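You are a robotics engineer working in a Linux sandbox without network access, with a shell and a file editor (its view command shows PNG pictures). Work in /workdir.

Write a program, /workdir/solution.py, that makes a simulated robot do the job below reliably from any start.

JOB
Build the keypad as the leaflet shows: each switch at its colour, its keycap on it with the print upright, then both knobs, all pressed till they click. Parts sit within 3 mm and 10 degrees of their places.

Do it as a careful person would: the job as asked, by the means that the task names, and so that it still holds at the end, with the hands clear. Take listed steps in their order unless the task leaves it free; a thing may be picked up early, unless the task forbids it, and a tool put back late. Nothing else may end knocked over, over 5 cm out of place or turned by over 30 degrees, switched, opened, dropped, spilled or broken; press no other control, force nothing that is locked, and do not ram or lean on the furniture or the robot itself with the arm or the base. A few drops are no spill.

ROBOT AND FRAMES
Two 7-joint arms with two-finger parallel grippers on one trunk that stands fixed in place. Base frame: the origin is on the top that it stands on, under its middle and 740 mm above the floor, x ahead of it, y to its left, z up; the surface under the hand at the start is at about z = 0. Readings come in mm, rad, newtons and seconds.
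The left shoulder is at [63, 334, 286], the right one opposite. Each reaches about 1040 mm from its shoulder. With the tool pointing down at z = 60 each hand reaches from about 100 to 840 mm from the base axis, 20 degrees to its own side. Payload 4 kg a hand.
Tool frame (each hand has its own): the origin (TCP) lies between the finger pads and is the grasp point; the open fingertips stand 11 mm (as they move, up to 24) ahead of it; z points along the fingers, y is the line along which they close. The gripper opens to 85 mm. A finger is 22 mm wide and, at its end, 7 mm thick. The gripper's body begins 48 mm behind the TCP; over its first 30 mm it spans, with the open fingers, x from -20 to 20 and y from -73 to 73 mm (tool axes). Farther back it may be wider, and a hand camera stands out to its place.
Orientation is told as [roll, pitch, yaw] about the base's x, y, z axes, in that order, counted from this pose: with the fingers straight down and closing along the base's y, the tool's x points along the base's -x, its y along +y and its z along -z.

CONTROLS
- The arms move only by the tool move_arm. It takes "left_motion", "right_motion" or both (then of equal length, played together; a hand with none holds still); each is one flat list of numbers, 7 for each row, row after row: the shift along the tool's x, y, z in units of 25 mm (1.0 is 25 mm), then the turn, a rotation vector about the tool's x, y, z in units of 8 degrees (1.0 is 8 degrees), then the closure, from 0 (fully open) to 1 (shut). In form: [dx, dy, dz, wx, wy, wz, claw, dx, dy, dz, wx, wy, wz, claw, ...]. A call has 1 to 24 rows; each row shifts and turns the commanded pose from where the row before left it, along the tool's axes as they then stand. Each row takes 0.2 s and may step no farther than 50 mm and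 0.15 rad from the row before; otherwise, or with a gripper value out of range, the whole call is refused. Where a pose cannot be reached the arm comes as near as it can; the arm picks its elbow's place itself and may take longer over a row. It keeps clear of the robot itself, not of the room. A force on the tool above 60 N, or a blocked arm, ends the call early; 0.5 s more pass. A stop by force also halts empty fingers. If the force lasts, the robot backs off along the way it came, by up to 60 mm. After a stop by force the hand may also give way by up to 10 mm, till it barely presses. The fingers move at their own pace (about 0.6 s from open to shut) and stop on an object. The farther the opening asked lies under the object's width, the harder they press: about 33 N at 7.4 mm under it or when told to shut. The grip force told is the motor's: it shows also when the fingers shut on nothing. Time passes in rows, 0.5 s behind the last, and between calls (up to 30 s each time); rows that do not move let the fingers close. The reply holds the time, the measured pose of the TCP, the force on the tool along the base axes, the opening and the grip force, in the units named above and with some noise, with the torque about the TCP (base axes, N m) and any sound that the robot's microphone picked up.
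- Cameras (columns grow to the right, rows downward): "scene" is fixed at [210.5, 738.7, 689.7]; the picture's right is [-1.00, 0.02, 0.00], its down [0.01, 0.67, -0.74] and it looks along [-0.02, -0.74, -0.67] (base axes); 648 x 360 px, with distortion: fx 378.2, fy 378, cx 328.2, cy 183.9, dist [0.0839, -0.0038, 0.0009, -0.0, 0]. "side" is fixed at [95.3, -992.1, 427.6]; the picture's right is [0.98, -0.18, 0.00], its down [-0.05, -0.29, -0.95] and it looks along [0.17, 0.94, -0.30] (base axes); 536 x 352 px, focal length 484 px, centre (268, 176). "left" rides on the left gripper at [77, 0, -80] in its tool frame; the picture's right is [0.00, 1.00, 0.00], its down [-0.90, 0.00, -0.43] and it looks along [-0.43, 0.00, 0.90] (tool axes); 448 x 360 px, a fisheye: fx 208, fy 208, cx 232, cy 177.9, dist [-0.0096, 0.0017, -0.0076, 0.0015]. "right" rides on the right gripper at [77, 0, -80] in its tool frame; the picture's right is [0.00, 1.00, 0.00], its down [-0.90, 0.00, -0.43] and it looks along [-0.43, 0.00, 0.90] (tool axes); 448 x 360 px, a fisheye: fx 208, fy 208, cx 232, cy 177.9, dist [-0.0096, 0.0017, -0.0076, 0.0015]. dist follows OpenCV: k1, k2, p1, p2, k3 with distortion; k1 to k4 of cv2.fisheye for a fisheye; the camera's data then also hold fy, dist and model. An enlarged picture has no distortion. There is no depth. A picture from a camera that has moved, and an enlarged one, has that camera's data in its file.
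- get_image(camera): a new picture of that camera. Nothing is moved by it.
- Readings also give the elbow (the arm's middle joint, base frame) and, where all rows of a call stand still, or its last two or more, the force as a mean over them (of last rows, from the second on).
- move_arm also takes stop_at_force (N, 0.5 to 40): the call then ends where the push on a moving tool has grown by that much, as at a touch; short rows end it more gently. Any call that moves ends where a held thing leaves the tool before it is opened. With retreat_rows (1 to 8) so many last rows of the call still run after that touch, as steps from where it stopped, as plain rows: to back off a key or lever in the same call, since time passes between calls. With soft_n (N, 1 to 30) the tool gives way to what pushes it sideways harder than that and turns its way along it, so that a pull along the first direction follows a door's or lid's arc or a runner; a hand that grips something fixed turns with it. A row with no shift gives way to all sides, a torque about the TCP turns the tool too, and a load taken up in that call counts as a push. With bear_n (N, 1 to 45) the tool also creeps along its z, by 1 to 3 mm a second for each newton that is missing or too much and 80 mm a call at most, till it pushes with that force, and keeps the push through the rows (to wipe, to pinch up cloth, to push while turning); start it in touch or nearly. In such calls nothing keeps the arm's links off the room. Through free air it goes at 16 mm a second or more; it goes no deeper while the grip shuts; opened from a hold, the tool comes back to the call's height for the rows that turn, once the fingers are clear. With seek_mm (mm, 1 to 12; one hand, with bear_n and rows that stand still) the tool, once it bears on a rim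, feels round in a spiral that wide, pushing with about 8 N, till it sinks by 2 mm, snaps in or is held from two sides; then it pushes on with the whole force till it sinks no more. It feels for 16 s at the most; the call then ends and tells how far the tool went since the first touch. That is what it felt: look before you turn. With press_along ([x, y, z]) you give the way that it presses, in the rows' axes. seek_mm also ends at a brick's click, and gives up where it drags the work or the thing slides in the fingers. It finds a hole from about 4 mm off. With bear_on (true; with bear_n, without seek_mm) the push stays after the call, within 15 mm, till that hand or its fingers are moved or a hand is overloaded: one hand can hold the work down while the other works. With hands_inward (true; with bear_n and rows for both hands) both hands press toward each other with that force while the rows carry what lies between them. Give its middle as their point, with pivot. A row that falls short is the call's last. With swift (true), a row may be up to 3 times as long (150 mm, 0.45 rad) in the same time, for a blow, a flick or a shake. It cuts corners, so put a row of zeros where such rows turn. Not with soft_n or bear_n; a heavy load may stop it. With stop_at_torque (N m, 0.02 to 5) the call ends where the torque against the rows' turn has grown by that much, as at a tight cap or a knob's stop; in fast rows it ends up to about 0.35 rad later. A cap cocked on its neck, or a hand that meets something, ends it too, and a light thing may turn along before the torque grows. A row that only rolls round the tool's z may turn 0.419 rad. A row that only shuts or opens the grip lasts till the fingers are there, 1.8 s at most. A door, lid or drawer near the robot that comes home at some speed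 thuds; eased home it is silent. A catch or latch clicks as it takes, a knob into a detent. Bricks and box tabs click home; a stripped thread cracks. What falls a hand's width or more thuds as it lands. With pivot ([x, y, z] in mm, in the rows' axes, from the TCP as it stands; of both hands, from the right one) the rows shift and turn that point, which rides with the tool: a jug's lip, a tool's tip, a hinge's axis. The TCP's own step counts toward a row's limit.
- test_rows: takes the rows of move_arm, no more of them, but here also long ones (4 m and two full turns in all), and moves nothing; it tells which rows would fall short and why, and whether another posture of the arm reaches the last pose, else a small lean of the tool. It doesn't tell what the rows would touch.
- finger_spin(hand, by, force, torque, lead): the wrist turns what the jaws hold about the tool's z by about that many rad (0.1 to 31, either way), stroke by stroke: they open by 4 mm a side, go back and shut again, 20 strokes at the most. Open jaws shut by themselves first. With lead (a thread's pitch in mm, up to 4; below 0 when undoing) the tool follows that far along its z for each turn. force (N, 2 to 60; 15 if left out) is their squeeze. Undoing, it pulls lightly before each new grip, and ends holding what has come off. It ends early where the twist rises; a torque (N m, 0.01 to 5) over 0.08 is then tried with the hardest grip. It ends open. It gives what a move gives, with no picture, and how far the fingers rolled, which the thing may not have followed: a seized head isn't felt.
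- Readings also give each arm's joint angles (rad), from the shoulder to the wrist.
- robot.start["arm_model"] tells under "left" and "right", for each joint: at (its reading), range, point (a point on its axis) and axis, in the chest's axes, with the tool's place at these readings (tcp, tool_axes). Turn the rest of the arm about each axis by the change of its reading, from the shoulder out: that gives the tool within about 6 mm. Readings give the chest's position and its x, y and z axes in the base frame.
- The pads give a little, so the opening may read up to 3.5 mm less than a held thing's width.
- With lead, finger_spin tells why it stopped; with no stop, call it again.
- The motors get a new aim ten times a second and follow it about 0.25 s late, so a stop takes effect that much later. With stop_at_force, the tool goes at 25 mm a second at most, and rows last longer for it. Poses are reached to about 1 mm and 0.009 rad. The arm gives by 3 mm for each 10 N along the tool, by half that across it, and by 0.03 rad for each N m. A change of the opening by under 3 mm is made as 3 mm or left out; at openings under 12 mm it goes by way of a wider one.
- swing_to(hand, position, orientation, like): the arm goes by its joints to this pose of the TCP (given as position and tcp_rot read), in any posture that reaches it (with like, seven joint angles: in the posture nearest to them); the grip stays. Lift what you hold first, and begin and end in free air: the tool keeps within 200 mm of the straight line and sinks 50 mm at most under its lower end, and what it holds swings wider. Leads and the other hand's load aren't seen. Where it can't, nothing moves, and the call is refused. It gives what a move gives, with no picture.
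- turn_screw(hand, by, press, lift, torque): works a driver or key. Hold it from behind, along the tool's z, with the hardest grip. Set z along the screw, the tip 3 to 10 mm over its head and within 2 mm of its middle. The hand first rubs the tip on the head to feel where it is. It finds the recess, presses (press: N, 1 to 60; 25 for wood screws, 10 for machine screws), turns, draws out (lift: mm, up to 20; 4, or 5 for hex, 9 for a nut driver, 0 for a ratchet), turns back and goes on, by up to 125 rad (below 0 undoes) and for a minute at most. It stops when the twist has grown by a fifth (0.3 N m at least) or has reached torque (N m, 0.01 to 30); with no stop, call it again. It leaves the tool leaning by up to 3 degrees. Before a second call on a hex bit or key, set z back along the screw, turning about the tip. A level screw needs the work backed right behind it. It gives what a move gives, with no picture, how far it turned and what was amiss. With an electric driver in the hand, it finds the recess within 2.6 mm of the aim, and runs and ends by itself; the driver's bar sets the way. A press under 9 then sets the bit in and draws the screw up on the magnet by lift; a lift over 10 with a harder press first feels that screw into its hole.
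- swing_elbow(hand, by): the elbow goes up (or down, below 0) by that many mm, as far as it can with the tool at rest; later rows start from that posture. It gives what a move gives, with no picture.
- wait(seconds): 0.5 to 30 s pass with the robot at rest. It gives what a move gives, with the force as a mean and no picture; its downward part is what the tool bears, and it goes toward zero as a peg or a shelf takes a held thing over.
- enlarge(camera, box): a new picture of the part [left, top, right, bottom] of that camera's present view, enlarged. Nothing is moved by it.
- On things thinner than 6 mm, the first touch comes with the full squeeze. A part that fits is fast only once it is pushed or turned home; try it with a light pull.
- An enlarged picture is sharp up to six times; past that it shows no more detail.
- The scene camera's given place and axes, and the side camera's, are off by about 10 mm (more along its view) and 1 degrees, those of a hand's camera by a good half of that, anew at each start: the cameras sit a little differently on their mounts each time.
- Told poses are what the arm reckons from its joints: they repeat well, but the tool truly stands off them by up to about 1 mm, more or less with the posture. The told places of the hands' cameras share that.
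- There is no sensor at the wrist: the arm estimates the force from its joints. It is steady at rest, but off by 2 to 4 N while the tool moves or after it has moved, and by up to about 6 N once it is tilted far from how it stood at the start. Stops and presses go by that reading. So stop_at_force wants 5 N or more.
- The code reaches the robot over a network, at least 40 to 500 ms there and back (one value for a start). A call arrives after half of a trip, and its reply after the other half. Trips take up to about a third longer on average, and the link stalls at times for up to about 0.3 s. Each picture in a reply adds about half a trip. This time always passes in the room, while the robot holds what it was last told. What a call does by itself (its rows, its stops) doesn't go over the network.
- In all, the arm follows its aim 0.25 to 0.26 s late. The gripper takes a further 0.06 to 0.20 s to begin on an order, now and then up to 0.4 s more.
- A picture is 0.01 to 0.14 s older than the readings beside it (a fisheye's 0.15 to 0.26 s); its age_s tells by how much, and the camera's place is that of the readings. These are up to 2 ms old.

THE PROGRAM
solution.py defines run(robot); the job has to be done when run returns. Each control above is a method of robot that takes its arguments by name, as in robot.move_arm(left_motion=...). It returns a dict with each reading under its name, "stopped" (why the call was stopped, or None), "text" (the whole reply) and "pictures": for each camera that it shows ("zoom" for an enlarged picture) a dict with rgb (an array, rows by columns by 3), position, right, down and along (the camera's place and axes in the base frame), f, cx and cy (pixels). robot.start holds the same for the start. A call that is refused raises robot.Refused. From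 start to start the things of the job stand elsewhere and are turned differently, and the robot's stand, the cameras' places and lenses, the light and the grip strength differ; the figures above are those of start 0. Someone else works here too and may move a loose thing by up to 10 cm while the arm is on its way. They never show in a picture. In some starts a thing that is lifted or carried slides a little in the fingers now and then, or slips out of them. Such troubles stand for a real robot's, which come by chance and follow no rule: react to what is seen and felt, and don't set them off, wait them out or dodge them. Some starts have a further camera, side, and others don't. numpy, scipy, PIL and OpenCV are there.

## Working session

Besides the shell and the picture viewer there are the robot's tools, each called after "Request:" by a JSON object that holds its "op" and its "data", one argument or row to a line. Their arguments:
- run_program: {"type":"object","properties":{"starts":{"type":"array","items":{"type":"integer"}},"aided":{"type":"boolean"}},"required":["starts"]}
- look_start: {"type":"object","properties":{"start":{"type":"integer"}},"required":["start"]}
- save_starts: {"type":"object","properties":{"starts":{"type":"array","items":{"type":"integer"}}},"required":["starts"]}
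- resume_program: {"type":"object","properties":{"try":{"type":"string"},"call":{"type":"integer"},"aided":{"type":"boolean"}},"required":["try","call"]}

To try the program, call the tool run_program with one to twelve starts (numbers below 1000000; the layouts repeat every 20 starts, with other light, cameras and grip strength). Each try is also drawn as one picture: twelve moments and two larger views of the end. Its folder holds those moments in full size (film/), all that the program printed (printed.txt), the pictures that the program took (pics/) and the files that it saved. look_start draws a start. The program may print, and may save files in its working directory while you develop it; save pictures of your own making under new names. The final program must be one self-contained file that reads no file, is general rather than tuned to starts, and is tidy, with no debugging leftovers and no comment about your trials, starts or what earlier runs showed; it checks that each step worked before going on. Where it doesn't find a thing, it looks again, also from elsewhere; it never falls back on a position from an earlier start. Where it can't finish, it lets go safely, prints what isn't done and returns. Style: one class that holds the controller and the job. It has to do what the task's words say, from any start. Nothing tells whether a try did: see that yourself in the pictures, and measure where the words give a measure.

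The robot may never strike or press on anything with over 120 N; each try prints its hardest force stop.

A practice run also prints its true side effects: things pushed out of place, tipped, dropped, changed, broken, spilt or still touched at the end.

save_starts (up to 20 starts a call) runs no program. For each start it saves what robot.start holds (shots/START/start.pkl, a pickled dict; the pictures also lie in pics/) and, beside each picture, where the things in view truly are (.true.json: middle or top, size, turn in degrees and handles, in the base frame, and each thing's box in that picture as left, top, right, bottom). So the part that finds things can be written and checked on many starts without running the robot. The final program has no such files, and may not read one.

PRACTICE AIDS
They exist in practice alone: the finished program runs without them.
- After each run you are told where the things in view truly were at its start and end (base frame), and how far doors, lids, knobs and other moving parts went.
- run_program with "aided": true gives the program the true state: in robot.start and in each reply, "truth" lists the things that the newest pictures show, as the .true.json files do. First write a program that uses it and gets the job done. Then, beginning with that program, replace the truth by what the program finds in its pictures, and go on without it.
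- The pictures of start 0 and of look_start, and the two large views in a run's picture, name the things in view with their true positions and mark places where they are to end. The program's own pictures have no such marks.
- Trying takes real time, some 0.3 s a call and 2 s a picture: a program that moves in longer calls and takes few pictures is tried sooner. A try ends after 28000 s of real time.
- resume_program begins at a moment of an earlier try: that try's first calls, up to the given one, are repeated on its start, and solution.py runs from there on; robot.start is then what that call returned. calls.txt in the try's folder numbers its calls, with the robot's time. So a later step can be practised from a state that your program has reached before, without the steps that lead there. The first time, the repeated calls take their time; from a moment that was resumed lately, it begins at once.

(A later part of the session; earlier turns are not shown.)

```bash
cd /workdir && ls && wc -l src/*.py && sed -n '/fit blue-switch/,/fit purple/p' runs/015_start12/log.txt | cut -c1-220 | head -120
```

```text
base.py
dev.py
dv.py
ed.py
exp1.py
exp2.py
exp3.py
exp4.py
exp_common.py
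final.py
fx.py
g3.py
g4.py
g_.py
geo1.py
geo2.py
lay.py
mk.sh
mont.py
off.py
pics
pl.py
pl2.py
pl3.py
runs
rv.py
shots
sm.py
solution.py
src
src_v1
src_v2
start0
t1.py
t2.py
t3.py
t5.py
truth.py
v
vis.py
  101 src/a_geom.py
  100 src/b_model.py
  141 src/c_fit.py
  130 src/d_see.py
  174 src/e_plan.py
   97 src/f_find.py
  101 src/f_parts.py
  100 src/f_plan.py
  313 src/g_arm.py
  359 src/h_job.py
   14 src/head.py
 1630 total
 344  fit blue-switch
 351   . identify (switch [321.2 274.6  14.9 114.4  93.3 -43.3] 0.69)
 351   = inspect blue@[320. 269.   8.] switch T138 -> True
 353   = choose blue@[320. 269.   8.] switch T138 blue-switch -> PLAN right blue lean60 yaw78 open26 cost1.6 held[   8.6    0.    28.1    0.  -101.6    0. ] spinNone goal[307. 134.  29.] gl38 T40
 353   take PLAN right blue lean60 yaw78 open26 cost1.6 held[   8.6    0.    28.1    0.  -101.6    0. ] spinNone goal[307. 134.  29.] gl38 T40
 362    > right [315.9, 243.1, 26.7] F [1.2, 0.5, 0.8] w 26.5 7 ['stopped in row 7 (righ']
 362    = feel right [ 315.7  246.5   18.8 -101.5  -82.7  -58.2] -> 8.65
 363   = take -> False
 367   SW swing_to right [-1.5  0.7 -2.   1.7  0.6  1.8 -0.5] -> [-0.4 -0.1 -0.   1.7  0.   1.5  0.4] [38.2, -326.3, 706.0] None
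 374   . identify (switch [322.7 273.3  13.6 135.9 -16.7 -14.1] 0.52)
 380   . identify (switch [320.7 273.2  14.8 113.8  93.5 -44.5] 0.81)
 380   = inspect blue@[320. 267.   8.] switch T138 -> True
 385   = choose blue@[320. 267.   8.] switch T138 blue-switch -> PLAN left blue lean60 yaw79 open26 cost1.6 held[   8.6   -0.    28.2   -0.  -102.4   -0. ] spinNone goal[368. 104.  29.] gl38 T40
 385   take PLAN left blue lean60 yaw79 open26 cost1.6 held[   8.6   -0.    28.2   -0.  -102.4   -0. ] spinNone goal[368. 104.  29.] gl38 T40
 394    > left [316.0, 241.7, 27.3] F [2.1, 1.3, 0.5] w 25.8 7 ['stopped in row 9 (left']
 394    = feel left [ 315.8  244.2   23.9 -101.8  -84.   -57.3] -> 4.24
 395   = take -> False
 402   . identify (switch [321.7 273.2  15.3 113.8  92.6 -45. ] 0.76)
 402   = inspect blue@[320. 267.   9.] switch T137 -> True
 404   = choose blue@[320. 267.   9.] switch T137 blue-switch -> PLAN left blue lean30 yaw-102 open26 cost0.0 held[  -8.4    0.    18.7 -107.1    0.  -144.7] spinNone goal[ 194. -165.   29.] gl2 T105
 404   take PLAN left blue lean30 yaw-102 open26 cost0.0 held[  -8.4    0.    18.7 -107.1    0.  -144.7] spinNone goal[ 194. -165.   29.] gl2 T105
 414    > left [318.8, 255.0, 30.7] F [1.1, -1.1, 1.8] w 26.5 7 ['stopped in row 9 (left']
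 414    = feel left [318.8 257.   27.2 -97.8 119.9  26.6] -> 4.02
 415   = take -> False
 423   . identify (switch [321.7 273.2  14.6 113.9  93.1 -44.4] 0.79)
 423   = inspect blue@[320. 267.   8.] switch T138 -> True
 425   = choose blue@[320. 267.   8.] switch T138 blue-switch -> PLAN left blue lean30 yaw78 open26 cost0.0 held[  8.4  -0.   18.7  -0.  -72.5   0. ] spinNone goal[ 196. -164.   29.] gl4 T104
 425   take PLAN left blue lean30 yaw78 open26 cost0.0 held[  8.4  -0.   18.7  -0.  -72.5   0. ] spinNone goal[ 196. -164.   29.] gl4 T104
 434    > left [318.2, 255.2, 30.8] F [1.2, -0.9, 1.3] w 25.8 7 ['stopped in row 8 (left']
 434    = feel left [ 318.4  257.    26.7 -121.8 -100.   -33.3] -> 4.44
 435   = take -> False
 442   . identify (switch [322.  273.2  13.9 110.8  89.5 -49.3] 0.69)
 442   = inspect blue@[321. 267.   8.] switch T132 -> True
 444   = choose blue@[321. 267.   8.] switch T132 blue-switch -> PLAN left blue lean60 yaw48 open30 cost1.6 held[   8.4   -0.    29.    -0.  -107.8   -0. ] spinNone goal[367. 102.  30.] gl32 T40
 444   take PLAN left blue lean60 yaw48 open30 cost1.6 held[   8.4   -0.    29.    -0.  -107.8   -0. ] spinNone goal[367. 102.  30.] gl32 T40
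 452    > left [299.6, 244.0, 30.5] F [1.9, -1.4, 0.6] w 30.3 7 ['stopped in row 6 (left']
 452    = feel left [ 304.8  249.5   19.8 -122.1  -53.3  -75.7] -> 13.06
 453   = take -> False
 459   . identify (switch [327.3 274.7  14.3 111.   89.7 -50.1] 0.70)
 459   = inspect blue@[326. 268.   8.] switch T132 -> True
 462   SW swing_to left [ 0.8 -0.2  1.1  1.7  0.1  1.5  0.2] -> [-0.3 -0.1  0.1  1.7 -0.   1.5  0.4] [38.9, 329.1, 705.8] None
 464   = choose blue@[326. 268.   8.] switch T132 blue-switch -> PLAN right blue lean15 yaw77 open26 cost0.0 held[  7.8  -0.   17.3  -0.  -62.9   0. ] spinNone goal[341. 225.  29.] gl12 T105
 464   take PLAN right blue lean15 yaw77 open26 cost0.0 held[  7.8  -0.   17.3  -0.  -62.9   0. ] spinNone goal[341. 225.  29.] gl12 T105
 471   = take -> False
 478   . identify (switch [327.7 273.8  12.6 137.4 -15.6  -9.6] 0.50)
 484   . identify (switch [326.  274.4  14.7 116.4  93.3 -44.5] 0.71)
 484   = inspect blue@[325. 269.   8.] switch T139 -> True
 486   = choose blue@[325. 269.   8.] switch T139 blue-switch -> PLAN right blue lean60 yaw47 open30 cost1.6 held[   8.6   -0.    28.    -0.  -101.    -0. ] spinNone goal[307. 134.  29.] gl38 T41
 486   take PLAN right blue lean60 yaw47 open30 cost1.6 held[   8.6   -0.    28.    -0.  -101.    -0. ] spinNone goal[307. 134.  29.] gl38 T41
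 494    > right [306.7, 251.9, 32.7] F [-0.6, -0.7, 1.7] w 30.9 7 ['stopped in row 7 (righ']
 494    = feel right [ 310.3  251.9   20.7 -127.4  -57.9  -73.5] -> 12.58
 495   = take -> False
 507   . identify (switch [329.7 275.3  15.8 115.5  92.9 -43.5] 0.79)
 507   = inspect blue@[328. 270.   9.] switch T139 -> True
 509   = choose blue@[328. 270.   9.] switch T139 blue-switch -> PLAN right blue lean60 yaw108 open30 cost1.6 held[   8.6    0.    28.     0.  -101.2    0. ] spinNone goal[307. 134.  29.] gl38 T41
 509   take PLAN right blue lean60 yaw108 open30 cost1.6 held[   8.6    0.    28.     0.  -101.2    0. ] spinNone goal[307. 134.  29.] gl38 T41
 517    > right [335.4, 247.6, 21.4] F [1.5, 0.8, 2.7] w 30.3 7 []
 517    = feel right [ 335.   248.    20.7  -74.9 -101.6  -41.8] -> 0.88
 520   = take -> False
 527   . identify (switch [324.  290.2  14.6 135.4 -29.8 -11.8] 0.79)
 527   = inspect blue@[322. 285.   8.] switch T138 -> True
 531   SW swing_to right [ 0.1 -0.1  0.5  1.7  0.   1.5  0.3] -> [-0.3 -0.1  0.   1.7 -0.   1.5  0.4] [34.9, -325.8, 706.0] None
 533   = choose blue@[322. 285.   8.] switch T138 blue-switch -> PLAN left blue lean60 yaw65 open26 cost1.6 held[  8.6  -0.   28.1 -78.  -78.   63.2] spinNone goal[368. 119.  29.] gl38 T40
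 533   take PLAN left blue lean60 yaw65 open26 cost1.6 held[  8.6  -0.   28.1 -78.  -78.   63.2] spinNone goal[368. 119.  29.] gl38 T40
 542    > left [308.6, 257.0, 33.2] F [1.9, -1.0, 0.8] w 26.5 7 ['stopped in row 5 (left']
 542    = feel left [ 312.9  264.2   21.9 -112.9  -72.8  -64.6] -> 14.07
 543   = take -> False
 550   . identify (switch [325.1 290.5  14.9 126.2  80.5 -49.2] 0.79)
 550   = inspect blue@[323. 285.   8.] switch T137 -> True
 553   SW swing_to left [ 0.7 -0.1  1.   1.7  0.1  1.5  0.2] -> [-0.3 -0.1  0.1  1.7  0.   1.5  0.4] [35.1, 328.0, 705.9] None
 555   = choose blue@[323. 285.   8.] switch T137 blue-switch -> PLAN right blue lean60 yaw80 open28 cost1.6 held[   8.6   -0.    28.2   -0.  -102.5   -0. ] spinNone goal[307. 134.  29.] gl38 T39
 555   take PLAN right blue lean60 yaw80 open28 cost1.6 held[   8.6   -0.    28.2   -0.  -102.5   -0. ] spinNone goal[307. 134.  29.] gl38 T39
 564    > right [318.0, 261.5, 27.0] F [0.0, 0.9, 0.1] w 26.9 7 ['stopped in row 9 (righ']
 564    = feel right [317.7 261.4  23.1 -99.4 -84.2 -57.5] -> 3.95
 565   = take -> False
 576   . identify (switch [324.4 290.5  15.  127.1  81.4 -48. ] 0.81)
 576   = inspect blue@[322. 285.   8.] switch T139 -> True
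 578   = choose blue@[322. 285.   8.] switch T139 blue-switch -> PLAN right blue lean60 yaw35 open30 cost1.6 held[   8.6   -0.    28.    -0.  -101.2   -0. ] spinNone goal[307. 134.  29.] gl38 T41
 578   take PLAN right blue lean60 yaw35 open30 cost1.6 held[   8.6   -0.    28.    -0.  -101.2   -0. ] spinNone goal[307. 134.  29.] gl38 T41
 583    > right [294.1, 272.4, 33.0] F [1.0, 0.2, 2.7] w 29.9 7 ['stopped in row 6 (righ']
 583    = feel right [ 303.1  273.2   19.  -137.6  -44.9  -83. ] -> 16.61
 584   = take -> False
 589   SW swing_to right [-1.5  0.7 -2.1  1.7  0.6  1.8 -0.6] -> [-0.4 -0.1 -0.   1.7  0.   1.5  0.4] [37.1, -326.2, 706.1] None
 607   . identify (switch [330.2 290.1  14.5 129.4  78.3 -49.1] 0.84)
 607   = inspect blue@[327. 285.   8.] switch T138 -> True
 609   = choose blue@[327. 285.   8.] switch T138 blue-switch -> PLAN right blue lean0 yaw62 open26 cost0.0 held[  5.8  -0.   14.7  -0.  -41.5   0. ] spinNone goal[321. 110.  26.] gl32 T106
 609   take PLAN right blue lean0 yaw62 open26 cost0.0 held[  5.8  -0.   14.7  -0.  -41.5   0. ] spinNone goal[321. 110.  26.] gl32 T106
 616   = take -> False
 623   . identify (switch [329.9 290.3  14.3 129.2  78.  -49.9] 0.75)
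 623   = inspect blue@[327. 285.   8.] switch T138 -> True
 628   = choose blue@[327. 285.   8.] switch T138 blue-switch -> PLAN left blue lean60 yaw92 open30 cost1.6 held[   8.6   -0.    28.1   -0.  -102.    -0. ] spinNone goal[368. 119.  29.] gl38 T40
 628   take PLAN left blue lean60 yaw92 open30 cost1.6 held[   8.6   -0.    28.1   -0.  -102.    -0. ] spinNone goal[368. 119.  29.] gl38 T40
 636    > left [330.2, 260.7, 25.2] F [2.6, -3.7, 5.4] w 30.3 7 []
 636    = feel left [329.4 261.2  23.9 -88.8 -92.9 -50.5] -> 1.59
 639   = take -> False
 651   . identify (switch [343.8 308.7  10.1 -60.8  89.1  48.1] 0.71)
 651   = inspect blue@[347. 317.   8.] switch T103 -> True
 653   = choose blue@[347. 317.   8.] switch T103 blue-switch -> PLAN left blue lean15 yaw68 open26 cost0.8 held[  -8.8    0.    24.1 -129.3    0.  -125.2] spinNone goal[369. 120.  24.] gl48 T40
 653   take PLAN left blue lean15 yaw68 open26 cost0.8 held[  -8.8    0.    24.1 -129.3    0.  -125.2] spinNone goal[369. 120.  24.] gl48 T40
 662    > left [349.5, 322.4, 30.8] F [1.8, 1.3, 0.1] w 25.8 7 []
 662    = feel left [349.4 322.8  31.1 139.6  97.2 -19. ] -> 0.49
 664   = take -> True
 664   put_down left blue-switch ([ 368.8  120.3   23.9   67.7 -117.3   30.1])
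 669    > left [368.9, 119.8, 24.6] F [-1.6, 0.7, 5.5] w 15.6 7 []
 669    = feel left [ 368.8  120.3   23.1   67.7 -117.3   30.1] -> 1.58
 679   . identify (switch [363.7 108.9   1.3  35.3 -10.  -29. ] 0.82)
 679   = inspect blue@[361. 104.   8.] switch T36 -> True
 683   = choose blue@[361. 104.   8.] switch T36 blue-switch -> PLAN right blue lean36 yaw60 open26 cost0.0 held[  -0.    -0.    34.8 -127.3 -127.3   -0. ] spin90 goal[183. 130.  49.] gl0 T0
 683   take PLAN right blue lean36 yaw60 open26 cost0.0 held[  -0.    -0.    34.8 -127.3 -127.3   -0. ] spin90 goal[183. 130.  49.] gl0 T0
 692    > right [352.0, 90.6, 27.6] F [1.5, 2.0, -0.3] w 25.8 7 []
 692    = feel right [ 352.2   90.8   27.9 -135.1  -77.2  -45.2] -> 0.48
 694    = seen_in_hand right -> ([   0.6    0.    34.9    0.7 -179.4    0.7] 0.86)
 695   = take -> True
 695   insert right blue-switch 90
 698    . fit_case ([148.8 111.3  -0.1  -0.2   0.2 173.3] 0.83)
 700    . fit_case ([148.8 111.3  -0.2  -0.2  -0.1 173.3] 0.84)
 701    = seen_in_hand right -> ([  0.6   0.1  34.6  -0.7 179.9  -0.7] 0.84)
 703    > right [182.5, 130.6, 49.2] F [-0.4, 1.1, 1.3] w 13.6 7 ['stopped in row 15 (rig']
 703    = feel right [ 182.5  130.4   45.9 -179.6   10.5   -0.2] 7 1.00 -> 3.29
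 704    > right [182.3, 130.2, 48.0] F [-0.7, 0.1, 1.7] w 13.6 25 ['heard: snap', 'stopped in row 15 (rig']
```

```bash
cd /workdir && cat src/h_job.py
```

```text
    # Planning

    def seat(self, step, spin, held):
        """The tool's pose that has a held part on its seat."""
        return self.case @ shift(*step.at, step.kind.seat) @ pose(about("z", spin)) @ inv(held)

    def effort(self, arm, tool, part):
        """How awkward a pose is for an arm; the more so if it has come to nothing with this part before."""
        return strain(arm, tool) + REGRIP * sum(other is arm and alike(tool, old, 20, 25) for other, old in part.tried)

    def new_task(self, part, step):
        """What planning for a part needs: all that is in its way, and where each arm could set it down."""
        obstacles = self.obstacles(but=[part])
        room, elbow_room = (np.min([-depth_in(body, self.clearings + 10 * UP) for body in bodies], axis=0)
                            for bodies in (obstacles, ROBOT_BODY + self.fixtures))
        places = {arm.side: [] for arm in self.arms}
        for arm in self.arms:
            options = [(strain(arm, tool_at(place + 30 * UP, heading(place - arm.shoulder))) / 2 + 30 / near + 100 / far
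                        + norm(place - part.place) / 600 + 1.5 * sum(norm(place - old) < 30 for old in part.landed), place)
                       for place, near, far in zip(self.clearings, room, elbow_room) if near > 22]
            for cost, place in sorted(options, key=itemgetter(0)):
                if len(places[arm.side]) < 8 and all(norm(place - other) > 60 for _, other in places[arm.side]):
                    places[arm.side].append((cost, place))
        return Record(part=part, step=step, obstacles=obstacles, places=places, outlooks={})

    def outlook(self, task, frame):
        """What it would cost to go on with a part from a pose."""
        key = tuple((frame[:3] + 0.013).round(1).ravel())
        if task.step and key not in task.outlooks:
            task.outlooks[key] = next(self.plans(task, frame, task.obstacles, False), [4 * REGRIP])[0]
        return task.outlooks.get(key, 0)

    def landings(self, task, arm, held, release):
        """Tool poses that set a held part down on bare table, with their costs; the best for going on first."""
        kind = task.part.kind

        def standing(yaw, place):
            tool = tool_at(place, yaw) @ pose(about("y", release.tilt))
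            return grounded(kind, tool @ held, place) @ tool

        def refine(tool, place):
            outlook = self.outlook(task, come_to_rest(kind, tool @ held, release.rest, place))
            yield max(outlook - release.work, 0), tool

        options = []
        if has_room(standing(0, np.zeros(3)), GAPE, []):
            for (cost, place), yaw in product(task.places[arm.side], range(0, 360, 30)):
                tool = standing(yaw, place)
                options.append((cost + self.effort(arm, tool, task.part), (tool, place)))
        return ((cost, tool) for cost, tool in best_first(options, refine) if has_room(tool, GAPE, task.obstacles))

    def plans(self, task, frame, obstacles, in_full):
        """Ways to take a part at a pose and put it in, or else to set it down more handily; the cheapest first.

        Unless in full, only the plain grips are tried, and it is left open where the part would be set down.
        """
        part, step = task.part, task.step

        def goals(arm, hold, spin, release):
            if release:
                return list(islice(self.landings(task, arm, hold.held, release), 2)) if in_full else [(2, None)]
            seat = self.seat(step, spin, hold.held)
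            return [(0, seat)] if hold.seats and has_room(seat, 24, task.obstacles) else []

        def refine(arm, grip, spin, release):
            grip.holds = grip.holds or holds(part.kind, frame, grip)
            for hold in grip.holds:
                if hold.free is None:
                    hold.free = has_room(hold.tool, hold.opening, obstacles)
                ends = hold.free and goals(arm, hold, spin, release)
                if ends:
                    return [(hold.cost + cost, Record(arm=arm, part=part, hold=hold, held=hold.held, spin=spin, goal=goal))
                            for cost, goal in ends]
            return []

        options = []
        for grip, arm in product(grips(part.kind, frame, in_full), self.arms):
            cost, held = grip.cost + self.effort(arm, grip.tool, part) + 1.5 * arm.parked, inv(grip.tool) @ grip.settled
            if cost < np.inf:
                for spin in part.kind.spins if step and grip.seats else ():
                    seat = self.seat(step, spin, held)
                    options.append((cost + self.effort(arm, seat, part) + twist(grip.tool, seat) / 200,
                                    (arm, grip, spin, None)))
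                options += [(cost + REGRIP - 2 + release.cost, (arm, grip, None, release))
                            for release in releases(part.kind, held)]
        return best_first(options, refine)

    def rehearse(self, plan):
        """Whether the arm can go through a plan from where it is. If not, notes the pose that it cannot come to."""
        arm, tool = plan.arm, plan.hold.tool
        self.make_way(arm)
        self.set_grip(arm, min(arm.opening, GAPE))
        lifted, over, missed = lift_off(tool), shift(z=40) @ plan.goal, tool
        for there, roll in islice(self.routes(arm, arm.aim, self.roll(arm), tool @ shift(z=-22)), 3):
            if self.in_reach(arm, there + [tool]):
                if any(self.in_reach(arm, there + [tool] + lifted + onward + [shift(z=-8) @ plan.goal])
                       for onward, _ in islice(self.routes(arm, lifted[-1], roll, over, plan), 3)):
                    return True
                missed = plan.goal
                break
        plan.part.tried.append((arm, missed))
        return False

    def choose(self, part, step, brushing=False):
        """The best plan for a part that an arm can go through. If brushing, the fingers may graze light things."""
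        obstacles = self.obstacles(self.parts, -1) if brushing else self.obstacles([part])
        obstacles.append(support(part.kind, part.frame))
        before = len(part.tried)
        for _, plan in islice(self.plans(self.new_task(part, step), part.frame, obstacles, True), 200):
            missed = part.tried[before:]
            if len(missed) > 20:
                break
            if not any(arm is plan.arm and alike(tool, end, 15, 8)
                       for arm, tool in missed for end in (plan.hold.tool, plan.goal)) and self.rehearse(plan):
                return plan
        return None

    # Handling

    def feel(self, arm, goal, force=7, step=2.0):
        """Moves slowly to a pose, or till something is in the way. Tells how far from the pose the tool ended."""
        self.play(arm, subdivide(arm.aim, [goal], step) + [goal], stop_at_force=force)
        return gap(self.tool(arm), goal)

    def rise(self, arm, height):
        return self.follow(arm, [shift(z=height) @ arm.aim])

    def let_go(self, arm):
        """Opens the fingers a little and draws them back."""
        arm.load, arm.aim = None, self.tool(arm)
        self.set_grip(arm, round(self.width(arm) + 9))
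        self.follow(arm, [arm.aim @ shift(z=-14), shift(z=12) @ arm.aim @ shift(z=-14)])

    def has_load(self, arm):
        """Whether the hand still holds its part. If not, the part is to be looked for under the hand."""
        if arm.load and abs(self.width(arm) - arm.load.width) > 5:
            part = arm.load.part
            part.place, part.frame = apply(self.tool(arm), (0, 0, TIP)) * [1, 1, 0] + 12 * UP, None
            arm.load = None
            self.set_grip(arm, GAPE)
        return arm.load is not None

    def last_look(self, plan):
        """Brings the fingers near a part, looking at it from two sides on the way. Tells how it truly lies."""
        arm, part, kind, tool = plan.arm, plan.part, plan.part.kind, plan.hold.tool
        before, obstacles, views = tool @ shift(z=-22), self.obstacles(), []
        for aside in ((-70, 0, -45), (-40, 50, -45), (-40, -50, -45), (0, 0, -60)):
            glance = before @ shift(*aside)
            if self.can_see_from(glance, part.place, obstacles) and self.travel(arm, glance, [before, tool]):
                views.append(self.look(arm, part.place, 50))
                break
        if not self.travel(arm, before, [tool]):
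            return None
        views.append(self.look(arm, part.place, 45))
        views = [view for view in views if in_sight(part.place, view.eye, ROBOT_BODY)]
        if not views:
            return part.frame
        guesses = [part.frame] + best_shifts(views, kind.model, part.frame, grid(*[span(3, 0.6)] * 3), 0.5)
        frame, sureness = best_fit(fit_part(views, part.colour, kind, guess, 4) for guess in guesses)
        return frame if sureness > 0.6 and fit_part(views[-1:], part.colour, kind, frame, 1)[1] > 0.55 else None

    def take(self, plan):
        """Grips a part and lifts it. Tells whether the hand has it."""
        arm, part, kind, held = plan.arm, plan.part, plan.part.kind, plan.held.copy()
        self.set_grip(arm, plan.hold.opening)
        frame = self.last_look(plan)
        if frame is None:
            part.tried.append((arm, plan.hold.tool))
            return False
        tool = frame @ inv(part.frame) @ plan.hold.tool
        self.follow(arm, [tool @ shift(z=-15)])
        if self.feel(arm, tool) < 2.5:
            self.set_grip(arm, 0)
        if arm.opening or not -5 < self.width(arm) - np.ptp(apply(held, kind.model.corners)[:, 1]) < 6:
            part.tried.append((arm, tool))
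            self.set_grip(arm, plan.hold.opening)
            self.follow(arm, [tool @ shift(z=-25)])
            return False
        waist = apply(held, (0, 0, kind.waist))
        held[:3, 3] += (apply(inv(self.tool(arm)) @ tool, waist) - waist) * [1, 0, 1]
        arm.load = Record(part=part, held=held, width=self.width(arm))
        self.sources.append((kind, part.place))
        if plan.spin is not None:
            arm.load.seen = self.seen_in_hand(arm)
        self.follow(arm, lift_off(arm.aim))
        return self.has_load(arm)

    def seen_in_hand(self, arm):
        """Where a held part seems to be in the hand, if it can only slide along the fingers."""
        kind, tool = arm.load.part.kind, self.tool(arm)
        frame = tool @ pose(DOWN, arm.load.held[:3, 3])
        views = [self.look(arm, apply(frame, (0, 0, kind.waist)), 45)]
        guesses = [frame] + best_shifts(views, kind.model, frame, span(9, 0.3)[:, None] * frame[:3, 2], 0.3, 2)
        frame, share = best_fit(fit_pose(views, kind.model, guess, (0.8, 0.5, 0.3), (0.03, 0.3, 3, 1, 1, 1))
                                for guess in guesses)
        return inv(tool) @ frame, share

    def put_down(self, arm, step, planned=()):
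        """Stands the held part on bare table."""
        part, held = arm.load.part, arm.load.held
        task = self.new_task(part, step)
        others = best_first([(release.cost, [release]) for release in releases(part.kind, held)],
                            lambda release: islice(self.landings(task, arm, held, release), 12))
        for tool in chain(planned, (tool for _, tool in others)):
            there = self.travel(arm, shift(z=40) @ tool, [tool]) and self.follow(arm, [shift(z=20) @ tool])
            if not self.has_load(arm):
                return
            if there:
                if self.feel(arm, shift(z=-0.8) @ tool) < 9:
                    break
                self.rise(arm, 25)
                self.clearings = self.clearings[norm(self.clearings - (tool @ held)[:3, 3], axis=1) > 25]
        else:
            self.feel(arm, shift(z=TIP - arm.aim[2, 3]) @ arm.aim)
        part.place, part.frame = apply(self.tool(arm) @ held, (0, 0, part.kind.waist)), None
        part.landed.append(part.place)
        self.let_go(arm)

    def track_case(self, arm, step, size):
        """Finds the case again from where the hand is, near where it was last seen."""
        target = np.array([*step.at, PLATE])
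        view = self.look(arm, apply(self.case, (target + [0, 0, PLATE]) / 2 if size > 130 else target), size)
        case, share = fit_case([view], self.seated, self.case)
        if share > 0.55:
            self.case = case
        return share > 0.55

    def search_case(self, arm):
        """Looks round from higher up for a case that has been moved."""
        views = []
        for height in (130, 100):
            self.travel(arm, shift(z=height) @ arm.aim)
            views += self.look_around(arm)
            case, share = find_case(views, self.seated)
            if share > 0.5:
                self.case = case
                return True
        return False

    def hover(self, arm, step, spin):
        """Brings the held part just over its seat, with the case freshly measured."""
        for _ in range(3):
            seat = self.seat(step, spin, arm.load.held)
            there = (has_room(seat, 24, self.obstacles(but=[arm.load.part]))
                     and self.travel(arm, shift(z=40) @ seat, [shift(z=-8) @ seat]))
            if not self.has_load(arm):
                return False
            if not there:
                arm.load.part.tried.append((arm, seat))
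                return False
            if self.track_case(arm, step, 170):
                self.follow(arm, [shift(z=step.kind.hover + 5) @ self.seat(step, spin, arm.load.held)])
                if not self.has_load(arm) or self.track_case(arm, step, 110):
                    return self.has_load(arm)
            if not (self.search_case(arm) and self.has_load(arm)):
                return False
        return False

    def press(self, arm, bottom):
        """Pushes down on a part that is to end with the tool at a pose, harder each time, till it clicks."""
        for force, pace in ((25, 1.0), (40, 1.0), (40, 2.5)):
            if not self.clicked:
                self.feel(arm, shift(z=-force * 0.3 - 5) @ bottom, force, pace)
        if not self.state["stopped"]:
            self.follow(arm, [shift(z=self.tool(arm)[2, 3] - arm.aim[2, 3]) @ arm.aim])

    def insert(self, arm, step, spin):
        """Puts the held part on its seat and presses it home. Tells whether it was left there."""
        kind, load = step.kind, arm.load
        for offset in ((0, 0), (0, 0), (0.9, 0), (-0.9, 0), (0, 0.9), (0, -0.9), (1.8, 0), (-1.8, 0)):
            if not self.hover(arm, step, spin):
                return False
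            (first, clear), (now, still) = load.seen, self.seen_in_hand(arm)
            if gap(first, now) > 0.8 or still < 0.6 * clear:
                return False
            seat = self.seat(step, spin, load.held) @ shift(*offset)
            self.clicked = False
            self.follow(arm, [shift(z=kind.hover) @ seat])
            self.feel(arm, shift(z=-2.5) @ seat, 7, 1.0)
            if not self.has_load(arm):
                return False
            if self.tool(arm)[2, 3] - seat[2, 3] < kind.loose:
                self.press(arm, seat)
                self.let_go(arm)
                return True
            self.rise(arm, 12)
        return False

    def is_in(self, arm, step):
        """Whether a step's part shows on its seat."""
        frame = self.case @ shift(*step.at, step.kind.seat)
        view = self.look(arm, apply(frame, (0, 0, step.kind.waist)), 50)
        return overlap(view, step.colour, step.kind, frame) > 0.55

    def press_with_tips(self, arm, step, spin):
        """Presses a part that sits loose on its seat with the shut fingertips."""
        self.set_grip(arm, 0)
        top = self.seat(step, spin, pose(DOWN, (0, 0, TIP + step.kind.model.corners[:, 2].max())))
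        self.follow(arm, [shift(z=8) @ top])
        self.press(arm, top)
        self.rise(arm, 25)
        self.set_grip(arm, GAPE)

    # The job

    def plan_for(self, part, step):
        """A plan for a part, or for a neighbour that is in its way."""
        for other in self.neighbours(part, 48):
            if other.frame is None and among(other, self.parts):
                self.inspect(other)
        plan = self.choose(part, step)
        for other in self.neighbours(part, 48):
            plan = plan or other.frame is not None and self.choose(other, None)
        return plan or self.choose(part, step, brushing=True)

    def fit(self, step):
        """Gets one part onto the case. Tells whether it is on its seat."""
        for _ in range(16):
            part = self.find(step)
            plan = part and self.plan_for(part, step)
            if not plan:
                return False
            arm = plan.arm
            if not self.take(plan):
                continue
            if plan.spin is None:
                self.put_down(arm, step if plan.part is part else None, [plan.goal])
            elif self.insert(arm, step, plan.spin):
                if not self.clicked and self.is_in(arm, step):
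                    self.press_with_tips(arm, step, plan.spin)
                if self.is_in(arm, step):
                    self.forget(part)
                    self.seated += ((step.kind.name, step.at),)
                    self.done += [step] * self.clicked
                    return True
                part.place, part.frame = apply(self.case, (*step.at, 30)), None
            elif self.has_load(arm):
                self.put_down(arm, step)
        return False

    def park_both(self):
        for arm in self.arms:
            self.park(arm)

    def build(self):
        """Does the whole job. What fails is tried again from the parked arms, at once and before the next stage."""
        self.calibrate()
        if not any(self.survey(stations) for stations in (STATIONS, OTHER_STATIONS)):
            return
        for kind in KINDS.values():
            missed = []
            for step in STEPS:
                ready = kind.name != "keycap" or ("switch", step.at) in self.seated
                if step.kind is kind and ready and not self.fit(step):
                    self.park_both()
                    missed += [] if self.fit(step) else [step]
            for step in missed:
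                self.fit(step)
        self.park_both()
```

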